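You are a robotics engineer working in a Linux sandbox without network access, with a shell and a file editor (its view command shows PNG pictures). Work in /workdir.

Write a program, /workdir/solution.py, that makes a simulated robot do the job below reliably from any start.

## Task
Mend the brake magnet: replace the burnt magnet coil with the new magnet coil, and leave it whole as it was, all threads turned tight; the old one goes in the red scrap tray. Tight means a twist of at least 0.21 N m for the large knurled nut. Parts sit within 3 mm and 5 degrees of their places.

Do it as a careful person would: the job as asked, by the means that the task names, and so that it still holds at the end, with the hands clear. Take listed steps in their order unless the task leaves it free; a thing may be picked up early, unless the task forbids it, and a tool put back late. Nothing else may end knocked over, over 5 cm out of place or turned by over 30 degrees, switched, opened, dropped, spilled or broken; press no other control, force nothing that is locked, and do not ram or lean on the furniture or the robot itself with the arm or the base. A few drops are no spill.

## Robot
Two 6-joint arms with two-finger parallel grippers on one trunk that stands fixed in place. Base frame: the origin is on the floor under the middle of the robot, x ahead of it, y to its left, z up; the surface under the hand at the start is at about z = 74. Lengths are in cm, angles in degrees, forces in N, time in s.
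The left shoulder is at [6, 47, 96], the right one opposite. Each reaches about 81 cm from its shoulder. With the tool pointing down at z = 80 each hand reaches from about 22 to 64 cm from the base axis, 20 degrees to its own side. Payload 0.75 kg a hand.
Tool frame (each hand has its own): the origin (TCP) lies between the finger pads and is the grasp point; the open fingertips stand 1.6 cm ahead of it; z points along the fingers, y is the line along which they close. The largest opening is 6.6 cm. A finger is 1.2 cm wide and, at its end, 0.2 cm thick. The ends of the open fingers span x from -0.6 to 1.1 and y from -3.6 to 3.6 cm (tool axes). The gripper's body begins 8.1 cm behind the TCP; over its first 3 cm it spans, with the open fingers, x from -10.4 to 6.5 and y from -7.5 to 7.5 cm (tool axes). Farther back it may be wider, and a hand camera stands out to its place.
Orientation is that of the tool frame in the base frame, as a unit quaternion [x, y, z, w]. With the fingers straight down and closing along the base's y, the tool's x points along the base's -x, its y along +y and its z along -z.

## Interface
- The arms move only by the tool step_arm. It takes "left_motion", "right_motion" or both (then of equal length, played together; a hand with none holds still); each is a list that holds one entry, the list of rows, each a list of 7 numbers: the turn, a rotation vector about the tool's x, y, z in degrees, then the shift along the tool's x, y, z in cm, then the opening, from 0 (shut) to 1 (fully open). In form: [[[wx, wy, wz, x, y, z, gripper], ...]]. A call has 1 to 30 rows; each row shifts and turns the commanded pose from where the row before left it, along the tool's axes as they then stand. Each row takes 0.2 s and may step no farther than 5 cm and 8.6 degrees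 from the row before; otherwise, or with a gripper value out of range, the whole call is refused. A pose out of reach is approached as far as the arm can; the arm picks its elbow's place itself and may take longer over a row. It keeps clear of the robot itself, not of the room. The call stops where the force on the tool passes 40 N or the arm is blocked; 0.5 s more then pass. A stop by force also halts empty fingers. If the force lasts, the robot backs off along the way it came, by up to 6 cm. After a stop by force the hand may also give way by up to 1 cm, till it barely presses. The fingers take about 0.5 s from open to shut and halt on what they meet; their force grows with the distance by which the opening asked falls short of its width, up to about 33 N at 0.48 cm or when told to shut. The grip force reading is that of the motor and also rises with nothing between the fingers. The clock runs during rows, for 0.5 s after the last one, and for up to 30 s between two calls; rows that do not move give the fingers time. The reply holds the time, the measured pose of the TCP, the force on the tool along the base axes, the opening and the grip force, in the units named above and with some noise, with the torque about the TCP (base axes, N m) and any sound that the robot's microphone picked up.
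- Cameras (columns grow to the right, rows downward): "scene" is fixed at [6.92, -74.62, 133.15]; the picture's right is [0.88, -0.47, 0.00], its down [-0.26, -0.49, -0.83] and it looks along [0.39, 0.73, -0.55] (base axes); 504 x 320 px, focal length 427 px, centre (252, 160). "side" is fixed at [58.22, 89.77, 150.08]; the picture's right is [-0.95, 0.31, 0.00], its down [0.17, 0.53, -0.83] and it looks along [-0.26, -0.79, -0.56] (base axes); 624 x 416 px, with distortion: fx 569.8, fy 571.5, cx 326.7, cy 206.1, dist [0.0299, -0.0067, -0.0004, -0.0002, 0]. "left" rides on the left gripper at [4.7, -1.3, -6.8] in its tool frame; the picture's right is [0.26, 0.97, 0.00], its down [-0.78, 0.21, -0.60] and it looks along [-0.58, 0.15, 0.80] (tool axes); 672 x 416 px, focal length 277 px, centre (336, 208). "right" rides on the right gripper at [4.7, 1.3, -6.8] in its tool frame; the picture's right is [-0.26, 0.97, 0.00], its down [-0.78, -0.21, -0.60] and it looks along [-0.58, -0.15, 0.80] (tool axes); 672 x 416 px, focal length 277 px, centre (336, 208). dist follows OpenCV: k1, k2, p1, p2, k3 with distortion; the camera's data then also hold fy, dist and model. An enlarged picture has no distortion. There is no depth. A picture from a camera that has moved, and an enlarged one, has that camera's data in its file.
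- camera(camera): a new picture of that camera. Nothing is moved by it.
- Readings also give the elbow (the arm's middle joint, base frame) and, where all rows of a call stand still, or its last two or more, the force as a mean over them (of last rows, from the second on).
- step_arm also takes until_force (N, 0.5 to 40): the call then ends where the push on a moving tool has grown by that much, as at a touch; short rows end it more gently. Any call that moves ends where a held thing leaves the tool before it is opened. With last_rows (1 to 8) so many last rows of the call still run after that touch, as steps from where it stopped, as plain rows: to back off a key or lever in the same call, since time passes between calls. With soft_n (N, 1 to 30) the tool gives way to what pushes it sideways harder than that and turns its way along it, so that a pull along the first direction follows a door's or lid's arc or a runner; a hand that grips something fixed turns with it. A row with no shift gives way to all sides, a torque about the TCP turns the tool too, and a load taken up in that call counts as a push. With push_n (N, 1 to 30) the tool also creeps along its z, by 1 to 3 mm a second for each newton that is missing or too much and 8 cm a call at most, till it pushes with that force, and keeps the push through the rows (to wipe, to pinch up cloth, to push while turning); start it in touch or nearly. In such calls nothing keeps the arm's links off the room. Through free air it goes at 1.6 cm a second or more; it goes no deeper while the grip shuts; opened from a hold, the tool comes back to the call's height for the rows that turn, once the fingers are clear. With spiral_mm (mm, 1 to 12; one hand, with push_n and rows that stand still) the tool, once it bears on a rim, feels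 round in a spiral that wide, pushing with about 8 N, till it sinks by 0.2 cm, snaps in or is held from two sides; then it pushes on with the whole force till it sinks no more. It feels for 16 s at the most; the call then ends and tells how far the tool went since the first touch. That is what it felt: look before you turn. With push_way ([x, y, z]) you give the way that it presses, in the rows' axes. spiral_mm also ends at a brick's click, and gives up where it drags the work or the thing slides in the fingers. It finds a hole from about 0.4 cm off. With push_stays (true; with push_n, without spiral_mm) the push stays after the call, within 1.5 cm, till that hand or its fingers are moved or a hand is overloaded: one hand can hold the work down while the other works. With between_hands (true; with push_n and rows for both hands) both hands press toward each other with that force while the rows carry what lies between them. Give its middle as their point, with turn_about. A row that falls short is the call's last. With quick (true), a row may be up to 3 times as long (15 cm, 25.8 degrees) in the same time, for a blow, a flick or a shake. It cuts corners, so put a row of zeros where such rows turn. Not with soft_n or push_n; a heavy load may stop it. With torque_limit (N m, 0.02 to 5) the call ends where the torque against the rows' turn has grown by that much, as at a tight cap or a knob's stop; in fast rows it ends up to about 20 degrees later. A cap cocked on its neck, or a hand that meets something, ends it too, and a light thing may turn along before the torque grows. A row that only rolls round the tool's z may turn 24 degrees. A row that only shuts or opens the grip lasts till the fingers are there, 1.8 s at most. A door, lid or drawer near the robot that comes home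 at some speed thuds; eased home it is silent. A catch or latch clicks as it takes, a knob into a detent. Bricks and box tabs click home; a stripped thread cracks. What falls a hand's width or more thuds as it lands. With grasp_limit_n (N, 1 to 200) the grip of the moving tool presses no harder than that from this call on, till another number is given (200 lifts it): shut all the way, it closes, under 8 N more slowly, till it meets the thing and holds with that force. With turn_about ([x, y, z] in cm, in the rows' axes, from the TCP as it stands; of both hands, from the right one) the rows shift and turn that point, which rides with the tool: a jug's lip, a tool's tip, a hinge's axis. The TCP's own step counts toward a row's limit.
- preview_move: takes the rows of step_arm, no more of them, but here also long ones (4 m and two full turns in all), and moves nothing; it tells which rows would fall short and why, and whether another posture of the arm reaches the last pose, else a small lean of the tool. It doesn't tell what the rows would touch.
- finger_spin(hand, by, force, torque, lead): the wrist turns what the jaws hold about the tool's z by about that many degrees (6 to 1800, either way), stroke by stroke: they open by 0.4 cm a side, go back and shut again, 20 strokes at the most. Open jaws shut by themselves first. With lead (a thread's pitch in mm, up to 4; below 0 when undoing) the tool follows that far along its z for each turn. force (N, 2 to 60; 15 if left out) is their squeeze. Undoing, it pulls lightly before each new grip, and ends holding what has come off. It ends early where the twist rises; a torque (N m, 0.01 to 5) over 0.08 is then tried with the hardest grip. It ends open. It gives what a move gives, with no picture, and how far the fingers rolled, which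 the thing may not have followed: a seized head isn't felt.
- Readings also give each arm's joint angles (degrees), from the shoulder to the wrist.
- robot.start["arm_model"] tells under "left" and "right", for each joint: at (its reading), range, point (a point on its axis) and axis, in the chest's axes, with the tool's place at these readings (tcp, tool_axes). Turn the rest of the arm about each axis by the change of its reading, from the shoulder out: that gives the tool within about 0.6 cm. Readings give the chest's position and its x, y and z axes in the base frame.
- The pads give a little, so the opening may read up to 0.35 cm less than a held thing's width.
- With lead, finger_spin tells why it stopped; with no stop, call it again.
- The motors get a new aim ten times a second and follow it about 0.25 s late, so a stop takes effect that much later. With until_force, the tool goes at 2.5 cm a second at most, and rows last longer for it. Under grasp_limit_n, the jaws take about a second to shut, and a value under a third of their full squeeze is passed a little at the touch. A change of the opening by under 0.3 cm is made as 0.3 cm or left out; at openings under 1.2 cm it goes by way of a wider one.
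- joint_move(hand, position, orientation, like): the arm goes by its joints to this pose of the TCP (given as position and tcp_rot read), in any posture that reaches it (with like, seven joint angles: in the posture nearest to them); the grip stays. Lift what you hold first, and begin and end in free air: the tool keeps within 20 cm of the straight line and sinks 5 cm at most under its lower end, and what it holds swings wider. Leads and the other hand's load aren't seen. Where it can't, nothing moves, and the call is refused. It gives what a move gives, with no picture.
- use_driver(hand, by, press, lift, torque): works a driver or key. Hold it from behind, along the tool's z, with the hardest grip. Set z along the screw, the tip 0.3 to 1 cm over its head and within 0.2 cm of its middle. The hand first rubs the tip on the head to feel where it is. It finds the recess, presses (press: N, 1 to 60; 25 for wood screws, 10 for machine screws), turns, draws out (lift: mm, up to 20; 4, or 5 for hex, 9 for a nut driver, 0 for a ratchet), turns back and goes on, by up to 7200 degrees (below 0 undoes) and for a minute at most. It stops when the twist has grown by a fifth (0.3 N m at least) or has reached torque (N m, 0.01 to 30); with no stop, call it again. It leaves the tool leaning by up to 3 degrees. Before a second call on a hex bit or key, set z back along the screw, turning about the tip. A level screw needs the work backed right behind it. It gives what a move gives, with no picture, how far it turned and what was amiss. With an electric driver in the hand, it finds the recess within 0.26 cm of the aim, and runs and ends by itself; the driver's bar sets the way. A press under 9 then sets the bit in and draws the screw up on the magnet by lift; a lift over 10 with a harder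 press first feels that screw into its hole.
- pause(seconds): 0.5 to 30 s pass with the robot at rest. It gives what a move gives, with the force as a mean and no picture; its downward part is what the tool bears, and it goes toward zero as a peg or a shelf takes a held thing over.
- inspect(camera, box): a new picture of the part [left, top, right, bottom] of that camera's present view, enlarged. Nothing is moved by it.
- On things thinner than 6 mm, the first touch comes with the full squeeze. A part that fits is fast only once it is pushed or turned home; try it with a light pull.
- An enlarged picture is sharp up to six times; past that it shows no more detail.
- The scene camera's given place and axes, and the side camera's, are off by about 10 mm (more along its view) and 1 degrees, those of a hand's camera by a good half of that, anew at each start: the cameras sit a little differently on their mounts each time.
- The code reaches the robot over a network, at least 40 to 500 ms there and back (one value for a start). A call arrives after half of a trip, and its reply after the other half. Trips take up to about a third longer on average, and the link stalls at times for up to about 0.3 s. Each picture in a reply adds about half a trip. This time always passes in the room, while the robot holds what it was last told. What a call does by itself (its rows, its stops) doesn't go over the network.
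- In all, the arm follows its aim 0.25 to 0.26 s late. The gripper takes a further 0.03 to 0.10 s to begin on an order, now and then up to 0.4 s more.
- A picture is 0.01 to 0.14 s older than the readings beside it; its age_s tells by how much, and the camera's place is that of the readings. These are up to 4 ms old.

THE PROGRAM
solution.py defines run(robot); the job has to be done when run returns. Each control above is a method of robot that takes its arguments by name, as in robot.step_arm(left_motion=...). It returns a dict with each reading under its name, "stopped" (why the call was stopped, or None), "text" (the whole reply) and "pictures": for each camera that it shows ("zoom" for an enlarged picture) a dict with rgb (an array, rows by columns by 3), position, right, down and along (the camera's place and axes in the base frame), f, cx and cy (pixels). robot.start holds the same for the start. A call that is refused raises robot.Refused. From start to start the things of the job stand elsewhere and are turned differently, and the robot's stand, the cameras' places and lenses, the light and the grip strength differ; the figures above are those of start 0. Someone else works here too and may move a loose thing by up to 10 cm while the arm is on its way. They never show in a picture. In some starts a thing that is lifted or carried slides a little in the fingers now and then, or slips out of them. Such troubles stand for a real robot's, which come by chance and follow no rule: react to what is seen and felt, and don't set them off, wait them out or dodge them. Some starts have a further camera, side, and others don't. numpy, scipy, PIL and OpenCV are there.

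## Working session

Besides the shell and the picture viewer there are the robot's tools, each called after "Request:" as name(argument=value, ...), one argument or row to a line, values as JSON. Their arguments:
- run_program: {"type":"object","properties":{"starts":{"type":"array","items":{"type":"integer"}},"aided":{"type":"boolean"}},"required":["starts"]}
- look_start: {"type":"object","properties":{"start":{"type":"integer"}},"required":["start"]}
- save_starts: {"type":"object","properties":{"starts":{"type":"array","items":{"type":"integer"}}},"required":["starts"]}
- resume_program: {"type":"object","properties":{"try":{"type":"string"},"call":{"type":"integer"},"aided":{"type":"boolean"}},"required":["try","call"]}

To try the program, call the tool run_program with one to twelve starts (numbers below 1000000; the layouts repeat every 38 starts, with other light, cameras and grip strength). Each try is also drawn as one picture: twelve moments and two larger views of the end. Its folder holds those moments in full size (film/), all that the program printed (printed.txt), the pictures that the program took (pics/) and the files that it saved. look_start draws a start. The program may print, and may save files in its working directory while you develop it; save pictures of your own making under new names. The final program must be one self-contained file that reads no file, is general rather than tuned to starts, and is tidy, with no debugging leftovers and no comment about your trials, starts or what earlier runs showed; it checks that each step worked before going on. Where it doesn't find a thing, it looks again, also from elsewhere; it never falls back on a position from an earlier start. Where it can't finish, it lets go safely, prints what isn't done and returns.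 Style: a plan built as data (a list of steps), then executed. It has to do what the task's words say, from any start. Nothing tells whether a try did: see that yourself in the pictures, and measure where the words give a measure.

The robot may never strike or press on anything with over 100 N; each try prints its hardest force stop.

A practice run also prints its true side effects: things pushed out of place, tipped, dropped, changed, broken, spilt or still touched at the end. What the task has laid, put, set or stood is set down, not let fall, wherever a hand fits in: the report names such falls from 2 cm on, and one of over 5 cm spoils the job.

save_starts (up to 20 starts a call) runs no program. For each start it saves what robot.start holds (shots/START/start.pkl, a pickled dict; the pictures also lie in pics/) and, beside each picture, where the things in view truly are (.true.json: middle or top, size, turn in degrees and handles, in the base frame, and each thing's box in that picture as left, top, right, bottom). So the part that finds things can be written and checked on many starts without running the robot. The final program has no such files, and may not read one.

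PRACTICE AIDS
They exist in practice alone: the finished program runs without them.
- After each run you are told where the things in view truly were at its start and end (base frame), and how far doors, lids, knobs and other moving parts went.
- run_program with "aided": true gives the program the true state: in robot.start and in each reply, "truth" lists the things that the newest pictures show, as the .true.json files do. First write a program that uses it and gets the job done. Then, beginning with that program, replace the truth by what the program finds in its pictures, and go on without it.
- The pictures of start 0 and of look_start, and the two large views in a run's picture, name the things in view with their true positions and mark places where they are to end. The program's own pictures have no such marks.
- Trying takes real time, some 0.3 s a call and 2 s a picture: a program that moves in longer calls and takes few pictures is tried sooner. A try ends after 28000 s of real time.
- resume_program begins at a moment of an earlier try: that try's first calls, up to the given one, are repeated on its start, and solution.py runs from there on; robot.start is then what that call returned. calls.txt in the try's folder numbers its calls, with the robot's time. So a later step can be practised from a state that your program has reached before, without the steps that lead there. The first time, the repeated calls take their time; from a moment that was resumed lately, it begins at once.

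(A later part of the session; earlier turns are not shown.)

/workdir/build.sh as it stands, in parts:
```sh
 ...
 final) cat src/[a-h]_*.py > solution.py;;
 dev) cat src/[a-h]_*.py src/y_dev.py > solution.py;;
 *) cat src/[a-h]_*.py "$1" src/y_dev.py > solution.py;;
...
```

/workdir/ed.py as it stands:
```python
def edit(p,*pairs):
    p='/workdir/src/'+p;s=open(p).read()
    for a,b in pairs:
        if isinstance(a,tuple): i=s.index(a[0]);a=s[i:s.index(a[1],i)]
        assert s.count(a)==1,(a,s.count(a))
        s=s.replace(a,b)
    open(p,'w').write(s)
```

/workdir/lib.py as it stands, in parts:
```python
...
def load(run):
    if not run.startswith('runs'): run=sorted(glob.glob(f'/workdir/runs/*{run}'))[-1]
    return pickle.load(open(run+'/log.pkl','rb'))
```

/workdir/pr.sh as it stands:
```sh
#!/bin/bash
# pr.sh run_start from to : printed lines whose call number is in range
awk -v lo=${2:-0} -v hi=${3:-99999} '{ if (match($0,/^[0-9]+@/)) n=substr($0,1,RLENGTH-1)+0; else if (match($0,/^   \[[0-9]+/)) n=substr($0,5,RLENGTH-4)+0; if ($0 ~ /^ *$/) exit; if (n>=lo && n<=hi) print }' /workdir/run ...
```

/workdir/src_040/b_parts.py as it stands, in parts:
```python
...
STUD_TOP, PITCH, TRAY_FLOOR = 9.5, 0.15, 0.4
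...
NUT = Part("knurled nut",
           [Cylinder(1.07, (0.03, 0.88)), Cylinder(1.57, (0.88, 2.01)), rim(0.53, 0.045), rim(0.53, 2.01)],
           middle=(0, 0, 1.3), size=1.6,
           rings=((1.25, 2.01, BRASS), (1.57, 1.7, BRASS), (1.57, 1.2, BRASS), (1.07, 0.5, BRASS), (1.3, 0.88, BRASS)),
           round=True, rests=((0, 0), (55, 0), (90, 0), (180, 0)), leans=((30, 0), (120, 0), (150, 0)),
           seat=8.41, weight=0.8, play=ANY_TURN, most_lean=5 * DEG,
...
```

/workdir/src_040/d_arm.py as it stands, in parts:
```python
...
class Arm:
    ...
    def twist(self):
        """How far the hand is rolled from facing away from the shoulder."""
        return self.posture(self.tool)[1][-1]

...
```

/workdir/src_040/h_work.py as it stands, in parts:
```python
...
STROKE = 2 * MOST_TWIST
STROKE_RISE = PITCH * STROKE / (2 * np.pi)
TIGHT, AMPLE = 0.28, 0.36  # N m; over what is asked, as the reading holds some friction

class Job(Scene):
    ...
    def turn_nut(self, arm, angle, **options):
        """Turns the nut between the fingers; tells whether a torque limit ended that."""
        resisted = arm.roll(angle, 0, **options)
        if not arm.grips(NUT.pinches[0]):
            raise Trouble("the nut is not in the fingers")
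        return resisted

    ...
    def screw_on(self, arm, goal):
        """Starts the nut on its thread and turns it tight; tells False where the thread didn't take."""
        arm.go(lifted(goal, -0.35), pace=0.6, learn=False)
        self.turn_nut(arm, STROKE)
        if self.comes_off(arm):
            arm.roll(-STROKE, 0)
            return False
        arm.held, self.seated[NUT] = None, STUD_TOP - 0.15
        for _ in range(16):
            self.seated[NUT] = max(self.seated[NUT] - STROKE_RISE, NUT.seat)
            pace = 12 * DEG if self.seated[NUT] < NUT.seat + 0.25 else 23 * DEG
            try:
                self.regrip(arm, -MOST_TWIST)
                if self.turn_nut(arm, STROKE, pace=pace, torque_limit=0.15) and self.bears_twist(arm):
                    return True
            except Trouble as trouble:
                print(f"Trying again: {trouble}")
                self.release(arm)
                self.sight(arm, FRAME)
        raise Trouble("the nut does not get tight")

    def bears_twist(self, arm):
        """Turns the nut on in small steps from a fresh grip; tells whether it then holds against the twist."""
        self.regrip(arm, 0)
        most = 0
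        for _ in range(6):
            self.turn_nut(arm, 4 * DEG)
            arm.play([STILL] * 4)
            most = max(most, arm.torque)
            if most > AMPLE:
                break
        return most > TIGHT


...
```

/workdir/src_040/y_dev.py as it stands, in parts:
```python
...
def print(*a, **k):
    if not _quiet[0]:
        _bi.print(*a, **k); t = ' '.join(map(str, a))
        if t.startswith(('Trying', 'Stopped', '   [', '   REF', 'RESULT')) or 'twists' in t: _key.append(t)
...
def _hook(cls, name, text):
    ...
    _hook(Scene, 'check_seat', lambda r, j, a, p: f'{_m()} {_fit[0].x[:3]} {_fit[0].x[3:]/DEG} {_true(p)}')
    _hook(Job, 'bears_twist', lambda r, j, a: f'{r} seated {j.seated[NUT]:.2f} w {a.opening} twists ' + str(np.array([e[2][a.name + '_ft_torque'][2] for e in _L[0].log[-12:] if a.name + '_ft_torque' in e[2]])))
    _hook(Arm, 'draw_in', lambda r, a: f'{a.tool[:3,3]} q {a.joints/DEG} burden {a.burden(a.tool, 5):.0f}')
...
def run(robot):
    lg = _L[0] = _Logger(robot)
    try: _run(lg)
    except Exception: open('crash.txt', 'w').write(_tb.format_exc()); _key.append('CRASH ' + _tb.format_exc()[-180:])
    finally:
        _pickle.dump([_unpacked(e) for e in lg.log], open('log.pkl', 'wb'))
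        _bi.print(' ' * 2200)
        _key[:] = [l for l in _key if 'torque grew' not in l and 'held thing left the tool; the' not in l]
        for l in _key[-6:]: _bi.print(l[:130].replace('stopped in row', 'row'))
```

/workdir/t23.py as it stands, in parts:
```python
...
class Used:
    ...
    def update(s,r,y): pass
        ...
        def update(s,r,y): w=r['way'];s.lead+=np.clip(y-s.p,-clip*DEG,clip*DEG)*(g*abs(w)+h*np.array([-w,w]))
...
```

```bash
cd /workdir; grep -lE "^121@264 confirm new coil r False" runs/0[34]*/printed.txt; grep -E -B6 -A8 "^121@264 confirm new coil r False" runs/0[34]*/printed.txt | cut -c1-200 | sed 's/runs.*printed.txt.//' ; ./pr.sh 041_start111 110 200 170 | grep -v "settle"
```

```text
runs/034_start54/printed.txt
110@250 confirm new coil r True m0.62/0.62/226 [ 42.54 -38.73  76.51] y-0.0 t0 T[41.9, -39.3, 76.5] -3.0 0
112@252 confirm new coil r False m0.03/0.00/220 [ 42.54 -38.73  76.51] y-0.0 t0 T[51.1, -40.9, 76.5] 1.0 0
Trying again: the new coil is not where it was
117@258 spot new coil r True m0.57/0.57/258 [ 49.51 -40.47  76.51] y-0.0 t0 T[51.1, -40.9, 76.5] 1.0 0
117@258 next_leg ===== new coil > magnet frame right pinch 0 lean -0 turn 15 efforts 0.1 0.8 tilt 0 
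119@262 confirm new coil r True m0.57/0.57/231 [ 50.24 -40.27  76.51] y-0.0 t0 T[51.1, -40.9, 76.5] 1.0 0
121@264 confirm new coil r False m0.38/0.38/224 [ 50.24 -40.27  76.51] y-0.0 t0 T[51.1, -40.9, 76.5] 1.0 0
Trying again: the new coil is not where it was
126@269 spot new coil r True m0.69/0.69/241 [ 51.35 -40.38  76.51] y-0.0 t0 T[51.1, -40.9, 76.5] 1.0 0
126@269 next_leg ===== new coil > magnet frame right pinch 0 lean -0 turn 15 efforts 0.1 0.8 tilt 0 
128@275 confirm new coil r True m0.83/0.83/206 [ 51.53 -40.36  76.51] y-0.0 t0 T[51.1, -40.9, 76.5] 1.0 0
130@277 confirm new coil r True m0.60/0.60/220 [ 51.53 -40.37  76.51] y-0.0 t0 T[51.1, -40.9, 76.5] 1.0 0
135@286 check_hold [-0.05 -0.01  4.37] lean -0.1 rel [ 2.65 -5.38 11.63] tilt 0.2 yaw 25.1 T[35.5, -20.4, 88.4] -16.0 0
135@286 confirm magnet frame r True m0.69/0.69/274 [ 36.17 -13.79  74.  ] y-27.5 t0 T[35.7, -14.4, 78.7] -118.0 0
136@286 check_hold [-0.05 -0.02  4.37] lean -0.1 rel [ 2.62 -5.36 11.77] tilt 0.3 yaw 24.3 T[35.5, -20.4, 88.3] -16.0 0
112@259 confirm burnt coil l True m0.59/0.59/213 [ 49.2   17.25  76.91] y-29.7 t0 T[49.3, 16.8, 76.9] -21.0 0
Done: put the burnt coil in the scrap tray
112@259 next_leg ===== new coil > magnet frame right pinch 0 lean -28 turn -15 efforts 4.8 31.7 tilt 0 
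115@267 confirm new coil r True m0.68/0.68/250 [ 53.91 -31.29  76.51] y-0.0 t0 T[53.6, -32.0, 76.5] -70.0 0
117@270 confirm new coil r True m0.53/0.53/212 [ 53.94 -31.27  76.51] y-0.0 t0 T[53.6, -32.0, 76.5] -70.0 0
123@280 check_hold [ 2.03 -0.    3.73] lean -27.0 rel [-0.26 -6.27 11.84] tilt 1.1 yaw 25.0 T[43.0, -8.9, 88.3] -69.0 0
123@280 confirm magnet frame r True m0.60/0.60/242 [47.05 -3.35 74.  ] y-36.5 t0 T[47.1, -4.1, 78.7] -128.0 0
124@280 check_hold [ 2.03 -0.    3.72] lean -26.9 rel [-0.42 -6.25 11.89] tilt 1.2 yaw 22.8 T[43.0, -9.0, 88.2] -69.0 0
124@280 confirm magnet frame r True m0.60/0.60/246 [47.07 -3.27 74.  ] y-36.6 t0 T[47.1, -4.1, 78.7] -128.0 0
127@286 check_hold [ 2.04  0.    3.75] lean -27.2 rel [-0.15  0.07 10.39] tilt 0.3 yaw 25.1 T[47.1, -4.0, 86.7] -66.0 1
127@286 confirm magnet frame r True m0.76/0.76/116 [47.02 -3.26 74.  ] y-38.1 t0 T[47.1, -4.1, 78.7] -128.0 0
129@291 lower True to 8.80 rel [ 0.01  0.06  8.6 ] tilt 0.2 yaw 24.9
130@292 lower True to 7.15 rel [ 0.03  0.12  7.06] tilt 0.1 yaw 25.0
132@294 check_hold [ 2.41 -0.03  3.62] lean -35.8 rel [-0.04 -0.08  5.78] tilt 8.3 yaw 24.9 T[47.4, -4.1, 82.4] -67.0 8
133@296 lower True to 5.50 rel [ 0.04 -0.05  5.05] tilt 1.2 yaw 24.2
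Trying again: the new coil sits askew in the fingers
134@298 comes_off True z 84.01
136@302 draw_in [41.05 -8.75 89.88] q [ 60.18  50.92  48.96 -37.29 100.85  76.5 ] burden 1150
138@308 check_hold [ 2.43 -0.04  3.62] lean -35.8 rel [ 13.77 -12.64   3.78] tilt 0.5 yaw 113.3 T[49.7, -22.4, 80.2] 22.0 1
140@312 lower True to 0.00 rel [ 13.71 -12.21   0.02] tilt 0.1 yaw 113.2
143@315 confirm new coil r True m0.50/0.50/150 [ 50.26 -21.3   76.51] y75.1 t0 T[49.9, -22.0, 76.5] 22.0 0
146@319 spot new coil r True m0.69/0.69/236 [ 50.16 -21.26  76.51] y-1.8 t0 T[49.9, -22.0, 76.5] 22.0 0
146@319 next_leg ===== new coil > magnet frame right pinch 0 lean -28 turn 60 efforts 4.7 32.7 tilt 0 
148@328 confirm new coil r True m0.71/0.71/248 [ 50.11 -21.39  76.51] y-1.8 t0 T[49.9, -22.0, 76.5] 22.0 0
150@330 confirm new coil r True m0.53/0.53/202 [ 50.15 -21.34  76.51] y-1.8 t0 T[49.9, -22.0, 76.5] 22.0 0
155@340 check_hold [ 1.92 -0.01  3.95] lean -29.3 rel [ 0.25 -6.45 11.4 ] tilt 1.1 yaw 24.8 T[43.1, -9.2, 88.2] -49.0 1
155@340 confirm magnet frame r True m0.64/0.64/253 [47.08 -3.37 74.  ] y-36.9 t0 T[47.1, -4.1, 78.7] -128.0 0
156@340 check_hold [ 1.92 -0.    3.94] lean -29.4 rel [-0.02 -6.31 11.44] tilt 1.2 yaw 23.6 T[43.1, -9.2, 88.1] -49.0 1
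156@340 confirm magnet frame r True m0.57/0.57/259 [47.11 -3.3  74.  ] y-36.7 t0 T[47.1, -4.1, 78.7] -128.0 0
159@346 check_hold [ 1.96 -0.01  4.01] lean -29.3 rel [  0.11   0.01  10.36] tilt 0.1 yaw 25.0 T[47.1, -4.1, 87.1] -51.0 2
159@346 confirm magnet frame r True m0.67/0.67/153 [46.93 -3.44 74.  ] y-38.3 t0 T[47.1, -4.1, 78.7] -128.0 0
166@357 lower True to 8.80 rel [-0.08  0.    8.54] tilt 0.2 yaw 25.0
167@358 lower True to 7.15 rel [-0.08  0.09  6.91] tilt 0.2 yaw 25.3
168@360 lower True to 5.50 rel [ 0.1   0.05  5.38] tilt 0.1 yaw 25.0
169@361 lower True to 3.85 rel [ 0.16  0.06  3.85] tilt 0.1 yaw 24.9
170@363 lower True to 2.20 rel [ 0.21  0.07  2.25] tilt 0.2 yaw 24.8
173@366 confirm magnet frame r True m0.52/0.52/393 [46.98 -3.47 74.  ] y-38.6 t0 T[47.1, -4.1, 78.7] -128.0 0
173@366 check_seat m0.58/0.58/165 [ 0.01 -0.01 -0.01] [-0.1  0.1 -0. ] T[47.1, -4.2, 78.7] -53.0 0
Done: fit the new coil
173@366 next_leg ===== yoke plate > magnet frame right pinch 0 lean -7 turn 0 efforts 0.5 15.1 tilt 0 
175@373 confirm yoke plate r True m0.96/0.96/195 [ 39.3  -29.62  74.52] y29.7 t0 T[39.0, -30.1, 74.5] -60.0 0
177@375 confirm yoke plate r True m0.97/0.97/197 [ 39.25 -29.59  74.52] y29.8 t0 T[39.0, -30.1, 74.5] -60.0 0
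182@385 check_hold [ 1.37  0.    1.89] lean -7.2 rel [-0.52 -5.96 11.32] tilt 0.3 yaw 0.0 T[44.1, -9.3, 85.9] -129.0 0
182@385 confirm magnet frame r True m0.63/0.63/322 [46.91 -3.48 74.  ] y-38.9 t0 T[47.1, -4.1, 78.7] -128.0 0
183@385 check_hold [ 1.37  0.01  1.89] lean -7.2 rel [-0.54 -5.85 11.33] tilt 0.4 yaw 0.2 T[44.1, -9.4, 85.8] -129.0 0
183@385 confirm magnet frame r True m0.59/0.59/323 [46.9 -3.4 74. ] y-39.0 t0 T[47.1, -4.1, 78.7] -128.0 0
187@393 check_hold [ 1.37  0.    1.91] lean -7.2 rel [ 0.   -0.06 10.45] tilt 2.3 yaw 0.1 T[48.3, -5.2, 85.1] -129.0 3
187@393 confirm magnet frame r True m0.80/0.80/215 [46.87 -3.39 74.  ] y-38.1 t0 T[47.1, -4.1, 78.7] -128.0 0
191@400 lower True to 8.80 rel [-0.05 -0.01  8.73] tilt 1.8 yaw -0.0
192@401 lower True to 7.38 rel [ 0.02 -0.05  7.41] tilt 1.1 yaw 0.0
195@405 confirm magnet frame r True m0.65/0.65/445 [46.86 -3.44 74.  ] y-38.1 t0 T[47.1, -4.1, 78.7] -128.0 0
195@405 check_seat m0.83/0.83/187 [-0.01 -0.02  0.04] [-0.23  0.52  0.13] T[48.3, -5.1, 81.8] -128.0 0
Done: refit the yoke plate
195@405 next_leg ===== knurled nut > magnet frame right pinch 0 lean -0 turn 0 efforts 0.1 14.0 tilt 0 
197@412 confirm knurled nut r True m0.77/0.77/107 [ 38.97 -17.68  75.27] y45.1 t0 T[38.8, -18.4, 75.0] 81.0 0
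199@414 confirm knurled nut r True m0.83/0.83/104 [ 38.86 -17.82  75.27] y45.1 t0 T[38.8, -18.4, 75.0] 81.0 0
```

```bash
cd /workdir; cat > e1.py <<'E'
from ed import edit
edit('h_work.py',
("""        arm.held, self.seated[NUT] = None, STUD_TOP - 0.15
""","""        arm.held, self.seated[NUT], twists = None, STUD_TOP - 0.15, [0]
"""),
("""                if self.turn_nut(arm, STROKE, pace=pace, torque_limit=0.15) and self.bears_twist(arm):
                    return True
""","""                if self.turn_nut(arm, STROKE, pace=pace, torque_limit=0.15):
                    twists.append(self.twist_borne(arm))
                    if twists[-1] > AMPLE or min(twists[-2:]) > TIGHT:
                        return True
"""),
("""    def bears_twist(self, arm):
        \"\"\"Turns the nut on in small steps from a fresh grip; tells whether it then holds against the twist.\"\"\"
""","""    def twist_borne(self, arm):
        \"\"\"Turns the nut on in small steps from a fresh grip; returns the most twist that it holds against.\"\"\"
"""),
("        return most > TIGHT\n","        return most\n"),
("TIGHT, AMPLE = 0.28, 0.36  # N m; over what is asked, as the reading holds some friction","TIGHT, AMPLE = 0.28, 0.33  # N m to be read twice, or once; over what is asked, as the reading holds some friction"),
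("            if most > AMPLE:\n","            if most > AMPLE + 0.03:\n"))
edit('y_dev.py',("_hook(Job, 'bears_twist', lambda r, j, a: f'{r} seated","_hook(Job, 'twist_borne', lambda r, j, a: f'{r:.2f} seated"),
("        _bi.print(' ' * 2200)\n","        _bi.print('\\n' * 2200)\n"))
E
python e1.py; sed -i 's/            if most > AMPLE + 0.03:/            if most > AMPLE:/; s/TIGHT, AMPLE = 0.28, 0.33 /TIGHT, AMPLE = 0.28, 0.35 /' src/h_work.py; ./build.sh dev; awk 'length>120' src/[a-h]_*.py; cat > ok.py <<'E'
"""ok.py RUNS: end state by the last truths"""
import glob,pickle,sys,numpy as np
for d in sorted(sum([glob.glob(f'runs/{p}*') for p in sys.argv[1:]],[])):
    log=pickle.load(open(d+'/log.pkl','rb'));T={}
    for e in log: T.update({t['name']:t for t in e[2].get('truth',[]) if 'centre' in t})
    print(d[5:],len(log),{k.split()[0]+k.split()[-1][:4]:T[k]['tilt'] for k in ('new magnet coil','yoke plate','large knurled nut','burnt magnet coil') if T[k]['tilt']>2}, 'CRASH' if glob.glob(d+'/crash.txt') else '')
E
```

```text
(no output)
```

Request:
run_program(
  starts=[114,115,116,117,118,119,120,121],
  aided=true,
)

```text
start 114: the program ran to its end; ended at 494 s after 229 calls; force stops 0; side effects: none; picture: runs/042_start114/film.png
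truly, at the start (base frame, cm): brake magnet frame middle [36.7, -4.9, 78.7], turned -99.0 degrees; new magnet coil middle [35.1, -34.6, 76.5], turned 129.0 degrees; yoke plate middle [38.2, -5.2, 81.8], turned -99.0 degrees; large knurled nut middle [36.7, -4.9, 83.4], turned -99.0 degrees; burnt magnet coil middle [36.7, -4.9, 78.7], turned -99.0 degrees; scrap top [39.5, 17.0, 74.4], turned -90.0 degrees; leaflet middle [55.3, -17.5, 87.3], turned -90.0 degrees; red scrap tray middle [39.5, 17.0, 75.5], turned -90.0 degrees
truly, at the end (base frame, cm): brake magnet frame middle [36.7, -4.9, 78.7], turned -99.0 degrees; new magnet coil middle [36.7, -4.9, 78.7], turned 115.0 degrees; yoke plate middle [38.3, -5.1, 81.8], turned -100.0 degrees; large knurled nut middle [36.7, -4.9, 83.4], turned -177.0 degrees; burnt magnet coil middle [39.3, 16.6, 76.9], turned -24.0 degrees; scrap top [39.5, 17.0, 74.4], turned -90.0 degrees; red scrap tray middle [39.5, 17.0, 75.5], turned -90.0 degrees; leaflet middle [55.3, -17.5, 87.3], turned -90.0 degrees
 78.7] -99.0 0
228@489 check_seat m0.91/0.91/106 [-0.02 -0.07  0.03] [ 1.13 -0.36 -0.  ] T[36.7, -4.9, 83.4] -177.0 0
Done: screw the nut on tight
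Done: take the hands clear

























































































































































































































































































































































































































































































































































































































































































































































































































































































































































































































































































































































































































































































































































































































































































































































































































































































































































































































































































































































































































































































































































































































































































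225@486 twist_borne 0.41 seated 8.45 w 2.99 twists [-0.02  0.05  0.22  0.21 -0.01  0.01  0.11  0.07  0.19  0.24  0.43  0.41]

start 115: the program ran to its end; ended at 474 s after 230 calls; force stops 0; side effects: none; picture: runs/042_start115/film.png
truly, at the start (base frame, cm): brake magnet frame middle [39.7, -4.2, 78.7], turned -7.0 degrees; new magnet coil middle [44.8, -29.6, 76.5], turned -97.0 degrees; yoke plate middle [39.9, -2.6, 81.8], turned -7.0 degrees; large knurled nut middle [39.7, -4.2, 83.4], turned -7.0 degrees; burnt magnet coil middle [39.7, -4.2, 78.7], turned -7.0 degrees; scrap top [39.5, 22.0, 74.4], turned -90.0 degrees; red scrap tray middle [39.5, 22.0, 75.5], turned -90.0 degrees; leaflet middle [60.7, 3.6, 87.3], turned -87.0 degrees
truly, at the end (base frame, cm): brake magnet frame middle [39.7, -4.2, 78.7], turned -7.0 degrees; new magnet coil middle [39.7, -4.1, 78.7], turned -70.0 degrees; yoke plate middle [39.9, -2.6, 81.8], turned -7.0 degrees; large knurled nut middle [39.7, -4.2, 83.4], turned -156.0 degrees; burnt magnet coil middle [39.5, 21.9, 76.9], turned 26.0 degrees; scrap top [39.5, 22.0, 74.4], turned -90.0 degrees; red scrap tray middle [39.5, 22.0, 75.5], turned -90.0 degrees
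crew the nut on tight
Done: take the hands clear

























































































































































































































































































































































































































































































































































































































































































































































































































































































































































































































































































































































































































































































































































































































































































































































































































































































































































































































































































































































































































































































































































































































































































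217@453 twist_borne 0.31 seated 8.45 w 2.97 twists [ 0.34  0.29  0.35  0.32  0.27  0.26  0.21  0.18  0.13  0.12  0.18  0.22]
226@466 twist_borne 0.52 seated 8.41 w 3.02 twists [ 0.12  0.18  0.22  0.    0.04 -0.23 -0.02  0.02  0.03 -0.01  0.57  0.52]

start 116: the program ran to its end; ended at 459 s after 219 calls; force stops 0; side effects: none; picture: runs/042_start116/film.png
truly, at the start (base frame, cm): brake magnet frame middle [34.7, -8.5, 78.7], turned -83.0 degrees; new magnet coil middle [37.5, -24.9, 76.5], turned 160.0 degrees; yoke plate middle [36.3, -8.3, 81.8], turned -83.0 degrees; large knurled nut middle [34.7, -8.5, 83.4], turned -83.0 degrees; burnt magnet coil middle [34.7, -8.5, 78.7], turned -83.0 degrees; scrap top [39.5, 27.0, 74.4], turned -90.0 degrees; red scrap tray middle [39.5, 27.0, 75.5], turned -90.0 degrees; leaflet middle [59.7, -6.1, 87.3], turned -92.0 degrees
truly, at the end (base frame, cm): brake magnet frame middle [34.7, -8.5, 78.7], turned -83.0 degrees; new magnet coil middle [34.8, -8.4, 78.7], turned 162.0 degrees; yoke plate middle [36.3, -8.2, 81.8], turned -84.0 degrees; large knurled nut middle [34.7, -8.5, 83.4], turned -154.0 degrees; burnt magnet coil middle [39.4, 26.9, 76.9], turned -20.0 degrees; scrap top [39.5, 27.0, 74.4], turned -90.0 degrees; red scrap tray middle [39.5, 27.0, 75.5], turned -90.0 degrees
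crew the nut on tight
Done: take the hands clear

























































































































































































































































































































































































































































































































































































































































































































































































































































































































































































































































































































































































































































































































































































































































































































































































































































































































































































































































































































































































































































































































































































































































































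205@437 twist_borne 0.26 seated 8.45 w 2.97 twists [ 0.26  0.24  0.28  0.27  0.13  0.18  0.12  0.14  0.15  0.11  0.38  0.27]
215@452 twist_borne 0.43 seated 8.41 w 3.07 twists [ 0.38  0.27 -0.03  0.01  0.03 -0.17 -0.03  0.    0.01  0.03  0.52  0.43]

start 117: the program ran to its end; ended at 460 s after 222 calls; force stops 0; side effects: none; picture: runs/042_start117/film.png
truly, at the start (base frame, cm): brake magnet frame middle [37.0, -9.5, 78.7], turned -83.0 degrees; new magnet coil middle [43.4, -26.6, 76.5], turned -94.0 degrees; yoke plate middle [38.5, -9.3, 81.8], turned -83.0 degrees; large knurled nut middle [37.0, -9.5, 83.4], turned -83.0 degrees; burnt magnet coil middle [37.0, -9.5, 78.7], turned -83.0 degrees; scrap top [39.5, 17.0, 74.4], turned -90.0 degrees; red scrap tray middle [39.5, 17.0, 75.5], turned -90.0 degrees; leaflet middle [58.8, -7.5, 87.3], turned -89.0 degrees; magnet wire reel middle [63.5, -56.0, 79.8], turned 0.0 degrees
truly, at the end (base frame, cm): brake magnet frame middle [37.0, -9.5, 78.7], turned -83.0 degrees; new magnet coil middle [37.0, -9.5, 78.7], turned -33.0 degrees; yoke plate middle [38.5, -9.3, 81.8], turned -83.0 degrees; large knurled nut middle [37.0, -9.5, 83.4], turned 174.0 degrees; burnt magnet coil middle [39.6, 16.9, 76.9], turned -40.0 degrees; scrap top [39.5, 17.0, 74.4], turned -90.0 degrees; red scrap tray middle [39.5, 17.0, 75.5], turned -90.0 degrees
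, 78.7] -83.0 0
221@457 check_seat m0.88/0.88/105 [-0.04 -0.06  0.09] [ 0.92  0.01 -0.  ] T[37.0, -9.5, 83.4] 174.0 0
Done: screw the nut on tight
Done: take the hands clear

























































































































































































































































































































































































































































































































































































































































































































































































































































































































































































































































































































































































































































































































































































































































































































































































































































































































































































































































































































































































































































































































































































































































































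218@453 twist_borne 0.39 seated 8.45 w 3.11 twists [ 0.01  0.03 -0.02  0.01  0.02 -0.12  0.06 -0.02  0.06  0.04  0.45  0.39]

start 118: the program ran to its end; ended at 530 s after 234 calls; force stops 0; side effects: none; picture: runs/042_start118/film.png
truly, at the start (base frame, cm): brake magnet frame middle [51.8, 14.8, 78.7], turned -54.0 degrees; new magnet coil middle [49.2, -19.9, 76.5], turned 93.0 degrees; yoke plate middle [53.0, 15.7, 81.8], turned -54.0 degrees; large knurled nut middle [51.8, 14.8, 83.4], turned -54.0 degrees; burnt magnet coil middle [51.8, 14.8, 78.7], turned -54.0 degrees; scrap top [49.5, 37.0, 74.4], turned -90.0 degrees; red scrap tray middle [49.5, 37.0, 75.5], turned -90.0 degrees
truly, at the end (base frame, cm): brake magnet frame middle [51.8, 14.8, 78.7], turned -54.0 degrees; new magnet coil middle [51.8, 14.7, 78.7], turned 132.0 degrees; yoke plate middle [53.0, 15.6, 81.8], turned -54.0 degrees; large knurled nut middle [51.8, 14.8, 83.4], turned -127.0 degrees; burnt magnet coil middle [49.8, 37.1, 76.9], turned -80.0 degrees; scrap top [49.5, 37.0, 74.4], turned -90.0 degrees; red scrap tray middle [49.5, 37.0, 75.5], turned -90.0 degrees
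06 [-0.04  0.09  0.14] [-1.11  0.48 -0.  ] T[51.8, 14.8, 83.4] -127.0 0
Done: screw the nut on tight
Done: take the hands clear

























































































































































































































































































































































































































































































































































































































































































































































































































































































































































































































































































































































































































































































































































































































































































































































































































































































































































































































































































































































































































































































































































































































































































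Trying again: the new coil is not where it was
230@522 twist_borne 0.36 seated 8.45 w 3.1 twists [ 0.02  0.01  0.01 -0.34 -0.01 -0.03 -0.03  0.01 -0.01  0.    0.37  0.36]

start 119: the program ran to its end; ended at 580 s after 272 calls; force stops 0; side effects: none; picture: runs/042_start119/film.png
truly, at the start (base frame, cm): brake magnet frame middle [44.2, 5.3, 78.7], turned -145.0 degrees; new magnet coil middle [43.9, -9.5, 76.5], turned 158.0 degrees; yoke plate middle [45.0, 4.0, 81.8], turned -145.0 degrees; large knurled nut middle [44.2, 5.3, 83.4], turned -145.0 degrees; burnt magnet coil middle [44.2, 5.3, 78.7], turned -145.0 degrees; scrap top [49.5, 27.0, 74.4], turned -90.0 degrees; red scrap tray middle [49.5, 27.0, 75.5], turned -90.0 degrees; leaflet middle [70.7, -9.1, 87.3], turned -88.0 degrees
truly, at the end (base frame, cm): brake magnet frame middle [44.2, 5.3, 78.7], turned -145.0 degrees; new magnet coil middle [44.2, 5.2, 78.7], turned 176.0 degrees; yoke plate middle [45.1, 3.9, 81.8], turned -146.0 degrees; large knurled nut middle [44.2, 5.3, 83.4], turned 136.0 degrees; burnt magnet coil middle [49.1, 26.8, 76.9], turned -120.0 degrees; red scrap tray middle [49.5, 27.0, 75.5], turned -90.0 degrees




































































































































































































































































































































































































































































































































































































































































































































































































































































































































































































































































































































































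











































































































































































































































































































































































































































































































































































































































































































































































































































































































































































































































































































Trying again: the fingers do not get round the yoke plate
254@552 twist_borne 0.24 seated 8.45 w 2.99 twists [ 0.11  0.09  0.23  0.22  0.27  0.23  0.23  0.15  0.03  0.    0.09  0.13]
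268@572 twist_borne 0.36 seated 8.41 w 2.97 twists [-0.01  0.01 -0.46  0.01  0.03  0.   -0.01  0.01 -0.04  0.02  0.41  0.35]

start 120: the program ran to its end; ended at 596 s after 253 calls; force stops 0; side effects: none; picture: runs/042_start120/film.png
truly, at the start (base frame, cm): brake magnet frame middle [38.0, -18.2, 78.7], turned -53.0 degrees; new magnet coil middle [52.9, -10.3, 76.5], turned 170.0 degrees; yoke plate middle [39.2, -17.3, 81.8], turned -53.0 degrees; large knurled nut middle [38.0, -18.2, 83.4], turned -53.0 degrees; burnt magnet coil middle [38.0, -18.2, 78.7], turned -53.0 degrees; scrap top [44.5, 22.0, 74.4], turned -90.0 degrees; magnet wire reel middle [68.5, -51.0, 79.8], turned 0.0 degrees; red scrap tray middle [44.5, 22.0, 75.5], turned -90.0 degrees
truly, at the end (base frame, cm): brake magnet frame middle [38.0, -18.2, 78.7], turned -53.0 degrees; new magnet coil middle [38.0, -18.2, 78.7], turned -171.0 degrees; yoke plate middle [39.2, -17.4, 81.8], turned -53.0 degrees; large knurled nut middle [38.0, -18.2, 83.4], turned -150.0 degrees; burnt magnet coil middle [44.8, 21.8, 76.9], turned 0.0 degrees; scrap top [44.5, 22.0, 74.4], turned -90.0 degrees; red scrap tray middle [44.5, 22.0, 75.5], turned -90.0 degrees
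rew the nut on tight
Done: take the hands clear

























































































































































































































































































































































































































































































































































































































































































































































































































































































































































































































































































































































































































































































































































































































































































































































































































































































































































































































































































































































































































































































































































































































































































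Trying again: row 5 (right hand): the held thing left the tool
Trying again: row 5 (right hand): the held thing left the tool
249@589 twist_borne 0.39 seated 8.45 w 2.98 twists [-0.13  0.04  0.03  0.08  0.24  0.21  0.26  0.23  0.34  0.28  0.4   0.39]

start 121: the program ran to its end; ended at 464 s after 223 calls; force stops 0; side effects: none; picture: runs/042_start121/film.png
truly, at the start (base frame, cm): brake magnet frame middle [43.0, -4.3, 78.7], turned -100.0 degrees; new magnet coil middle [36.6, -26.8, 76.5], turned 175.0 degrees; yoke plate middle [44.5, -4.6, 81.8], turned -100.0 degrees; large knurled nut middle [43.0, -4.3, 83.4], turned -100.0 degrees; burnt magnet coil middle [43.0, -4.3, 78.7], turned -100.0 degrees; scrap top [44.5, 22.0, 74.4], turned -90.0 degrees; red scrap tray middle [44.5, 22.0, 75.5], turned -90.0 degrees; leaflet middle [66.4, -8.7, 87.3], turned -87.0 degrees
truly, at the end (base frame, cm): brake magnet frame middle [43.0, -4.3, 78.7], turned -100.0 degrees; new magnet coil middle [43.0, -4.3, 78.7], turned 160.0 degrees; yoke plate middle [44.5, -4.5, 81.8], turned -100.0 degrees; large knurled nut middle [43.0, -4.3, 83.4], turned -176.0 degrees; burnt magnet coil middle [44.5, 21.8, 76.9], turned 6.0 degrees; scrap top [44.5, 22.0, 74.4], turned -90.0 degrees; red scrap tray middle [44.5, 22.0, 75.5], turned -90.0 degrees
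78.7] -100.0 0
222@459 check_seat m0.87/0.87/105 [ 0.   -0.04  0.05] [ 0.68 -0.31 -0.  ] T[43.0, -4.3, 83.4] -176.0 0
Done: screw the nut on tight
Done: take the hands clear

























































































































































































































































































































































































































































































































































































































































































































































































































































































































































































































































































































































































































































































































































































































































































































































































































































































































































































































































































































































































































































































































































































































































































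219@456 twist_borne 0.45 seated 8.45 w 2.98 twists [ 0.05  0.01  0.    0.    0.26  0.18  0.3   0.28  0.41  0.35  0.5   0.44]
```

```bash
cd /workdir && cat build.sh && ls src && wc -l src/* && cat src/y_dev.py
```

```text
#!/bin/bash
cd /workdir
case "$1" in
 final) cat src/[a-h]_*.py > solution.py;;
 dev) cat src/[a-h]_*.py src/y_dev.py > solution.py;;
 *) cat src/[a-h]_*.py "$1" src/y_dev.py > solution.py;;
esac
python3 -m py_compile solution.py
a_base.py
b_parts.py
c_vision.py
d_arm.py
e_view.py
f_scene.py
g_plan.py
h_work.py
y_dev.py
   93 src/a_base.py
  181 src/b_parts.py
  164 src/c_vision.py
  303 src/d_arm.py
  229 src/e_view.py
  215 src/f_scene.py
  141 src/g_plan.py
  300 src/h_work.py
   95 src/y_dev.py
 1721 total
# ---------------------------------------------------------------- dev wrapper
import os as _os, pickle as _pickle, traceback as _tb, builtins as _bi
np.set_printoptions(precision=2, suppress=True, linewidth=200, sign=' ')
RESUME = globals().get('RESUME')
_n = [0]; _quiet = [False]; _key = []
def print(*a, **k):
    if not _quiet[0]:
        _bi.print(*a, **k); t = ' '.join(map(str, a))
        if t.startswith(('Trying', 'Stopped', '   [', '   REF', 'RESULT')) or 'twists' in t: _key.append(t)
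def _packed(r):
    if not r.get('pictures'): return r
    _n[0] += 1; _pickle.dump(r['pictures'], open(f'/tmp/pic_{_os.getpid()}_{_n[0]}', 'wb')); return dict(r, pictures=f'/tmp/pic_{_os.getpid()}_{_n[0]}')
def _unpacked(e):
    p = e[2].get('pictures')
    if not isinstance(p, str): return e
    r = dict(e[2], pictures=_pickle.load(open(p, 'rb'))); _os.remove(p); return e[0], e[1], r
class _Logger:
    def __init__(s, robot):
        s._r = robot; s.Refused = robot.Refused; s.old = []
        s.start = robot.start
        if RESUME:
            s.old = _pickle.load(open(f'/workdir/runs/{RESUME[0]}/log.pkl', 'rb'))[:RESUME[1] + 1]; s.start = s.old[0][2]; _quiet[0] = True
        s.log = [('start', {}, s.start)]; s.truth = {t['name']: t for t in s.start.get('truth', [])}
    def __getattr__(s, name):
        def call(**k):
            if len(s.log) < len(s.old):
                n, _, r = s.old[len(s.log)]
                assert n == name, f'replay diverged at {len(s.log)}: {n} vs {name}'
                s.log.append(s.old[len(s.log)]); s.truth.update({t['name']: t for t in r.get('truth', [])})
                _quiet[0] = len(s.log) < len(s.old)
                if 'refused' in r: raise s.Refused(r['refused'])
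                return r
            try: r = getattr(s._r, name)(**k)
            except s.Refused as e:
                s.log.append((name, k, {'refused': str(e)})); print('   REFUSED', name, e); raise
            s.log.append((name, k, _packed(r))); s.truth.update({t['name']: t for t in r.get('truth', [])})
            extra = [l for l in r.get('text', '').split('\n') if not l.startswith(('time:', 'stops so far', 'left_', 'right_', 'chest', 'left joints', 'right joints', 'taken')) and 'it has an f' not in l]
            if extra or r.get('stopped'): print(f'   [{len(s.log)-1} {name} t={r.get("time")}]', (r.get('stopped') or '')[:90], [e[:150] for e in extra if e != r.get('stopped')])
            return r
        return call
_L = [None]
_NAMES = {'magnet frame': 'brake magnet frame', 'scrap tray': 'red scrap tray', 'knurled nut': 'large knurled nut', 'yoke plate': 'yoke plate', 'new coil': 'new magnet coil', 'burnt coil': 'burnt magnet coil'}
def _now():
    lg = _L[0]; return f'{len(lg.log)-1}@{next((e[2]["time"] for e in lg.log[::-1] if "time" in e[2]), 0):.0f}'
def _hook(cls, name, text):
    f = getattr(cls, name, None)
    if f is None: return
    def g(*a, **k):
        try: r = f(*a, **k)
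        except Trouble as e:
            if not getattr(e, 'said', 0): e.said = 1; print(_now(), '!!', name, e)
            raise
        t = text(r, *a)
        if t: print(_now(), name, t)
        return r
    setattr(cls, name, g)
def _rel(j, a):
    if not a.held: return ''
    m = inv(j.at[FRAME]) @ a.tool @ a.hold
    return f'rel {m[:3,3]} tilt {tilt_of(m)/DEG:.1f} yaw {yaw_of(m)/DEG:.1f}'
def _true(p):
    t = _L[0].truth.get(_NAMES[p.name]); return f'T{t["centre"]} {t["yaw"]} {t["tilt"]}' if t else ''
if 'Job' in globals():
    _fit = [None]
    _j = View.judged
    def _s(v, f, *a, **k): _fit[0] = f; return _j(v, f, *a, **k)
    View.judged = _s
    _se = View.search
    def _s2(v, *a):
        f = _se(v, *a); _fit[0] = f or type('F', (), dict(match=0, merit=0, points=0)); return f
    View.search = _s2
    _m = lambda: f'm{_fit[0].match:.2f}/{_fit[0].merit:.2f}/{_fit[0].points}'
    _ps = lambda j, b: f'{moved(j.pose_of(b), b.middle if b is not FRAME else (0,0,0))} y{yaw_of(j.pose_of(b))/DEG:.1f} t{tilt_of(j.pose_of(b))/DEG:.0f}' + (f' STRAY {j.strays[b]}' if b in j.strays else f' SEATED {j.seated[b]:.2f}' if b in j.seated else '')
    _hook(Scene, 'confirm', lambda r, j, v, b, *a: f'{b.name} {v.arm.name[0]} {r} {_m()} {_ps(j, b)} {_true(b)}' if j.bench or (not r and _fit[0].points > 60) else '')
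    _hook(Scene, 'spot', lambda r, j, v, b, p, *t: f'{b.name} {v.arm.name[0]} {r} {_m()} ' + (f'{_ps(j, b)} {_true(b)}' if r else f'at {p} {_true(b)}'))
    _lean = lambda h: np.arctan2(h[0, 2], -h[2, 2]) / DEG
    _hook(Scene, 'check_hold', lambda r, j, v: v.arm.held and f'{v.arm.hold[:3,3]} lean {_lean(v.arm.hold):.1f} {_rel(j, v.arm)} {_true(v.arm.held)}')
    _hook(Planner, 'next_leg', lambda r, j, pl: f'===== {r.part.name} > {getattr(r.place, "name", r.place)} {r.arm.name} pinch {r.part.pinches.index(r.pinch)} lean {_lean(r.hold):.0f} turn {yaw_of(r.turn)/DEG:.0f} efforts {j.taking(r.arm, r.pinch, r.hold)[0]:.1f} {j.putting(r.arm, r.pinch, r.hold, r.place, r.spot)[0]:.1f} tilt {tilt_of(j.putting(r.arm, r.pinch, r.hold, r.place, r.spot)[1])/DEG:.0f} {"" if r.spot is None else r.spot[:2,3]}')
    _hook(Planner, 'nudge', lambda r, j: f'WIPE {j.part.name} {r[0].name} from {moved(j.scene.at[j.part] @ r[1], (0.37, 0, TIP))} to {moved(j.scene.at[j.part] @ r[2], (0.37, 0, TIP))} z axis {(j.scene.at[j.part] @ r[1])[:3, 2]}')
    _hook(Job, 'lower', lambda r, j, a, g, *x: f'{r} to {g[2,3]-74:.2f} {_rel(j, a)}')
    _hook(Scene, 'check_seat', lambda r, j, a, p: f'{_m()} {_fit[0].x[:3]} {_fit[0].x[3:]/DEG} {_true(p)}')
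    _hook(Job, 'twist_borne', lambda r, j, a: f'{r:.2f} seated {j.seated[NUT]:.2f} w {a.opening} twists ' + str(np.array([e[2][a.name + '_ft_torque'][2] for e in _L[0].log[-12:] if a.name + '_ft_torque' in e[2]])))
    _hook(Arm, 'draw_in', lambda r, a: f'{a.tool[:3,3]} q {a.joints/DEG} burden {a.burden(a.tool, 5):.0f}')
    _hook(Job, 'comes_off', lambda r, j, a: f'{r} z {a.tool[2,3]:.2f}')
    _hook(Arm, 'settle', lambda r, a, g, w, *x: f'{w} miss {r}' if w <= .05 or norm(r[:2]) > w or abs(r[2]) > w + .15 else '')
_run = run
def run(robot):
    lg = _L[0] = _Logger(robot)
    try: _run(lg)
    except Exception: open('crash.txt', 'w').write(_tb.format_exc()); _key.append('CRASH ' + _tb.format_exc()[-180:])
    finally:
        _pickle.dump([_unpacked(e) for e in lg.log], open('log.pkl', 'wb'))
        _bi.print('\n' * 2200)
        _key[:] = [l for l in _key if 'torque grew' not in l and 'held thing left the tool; the' not in l]
        for l in _key[-6:]: _bi.print(l[:130].replace('stopped in row', 'row'))
```

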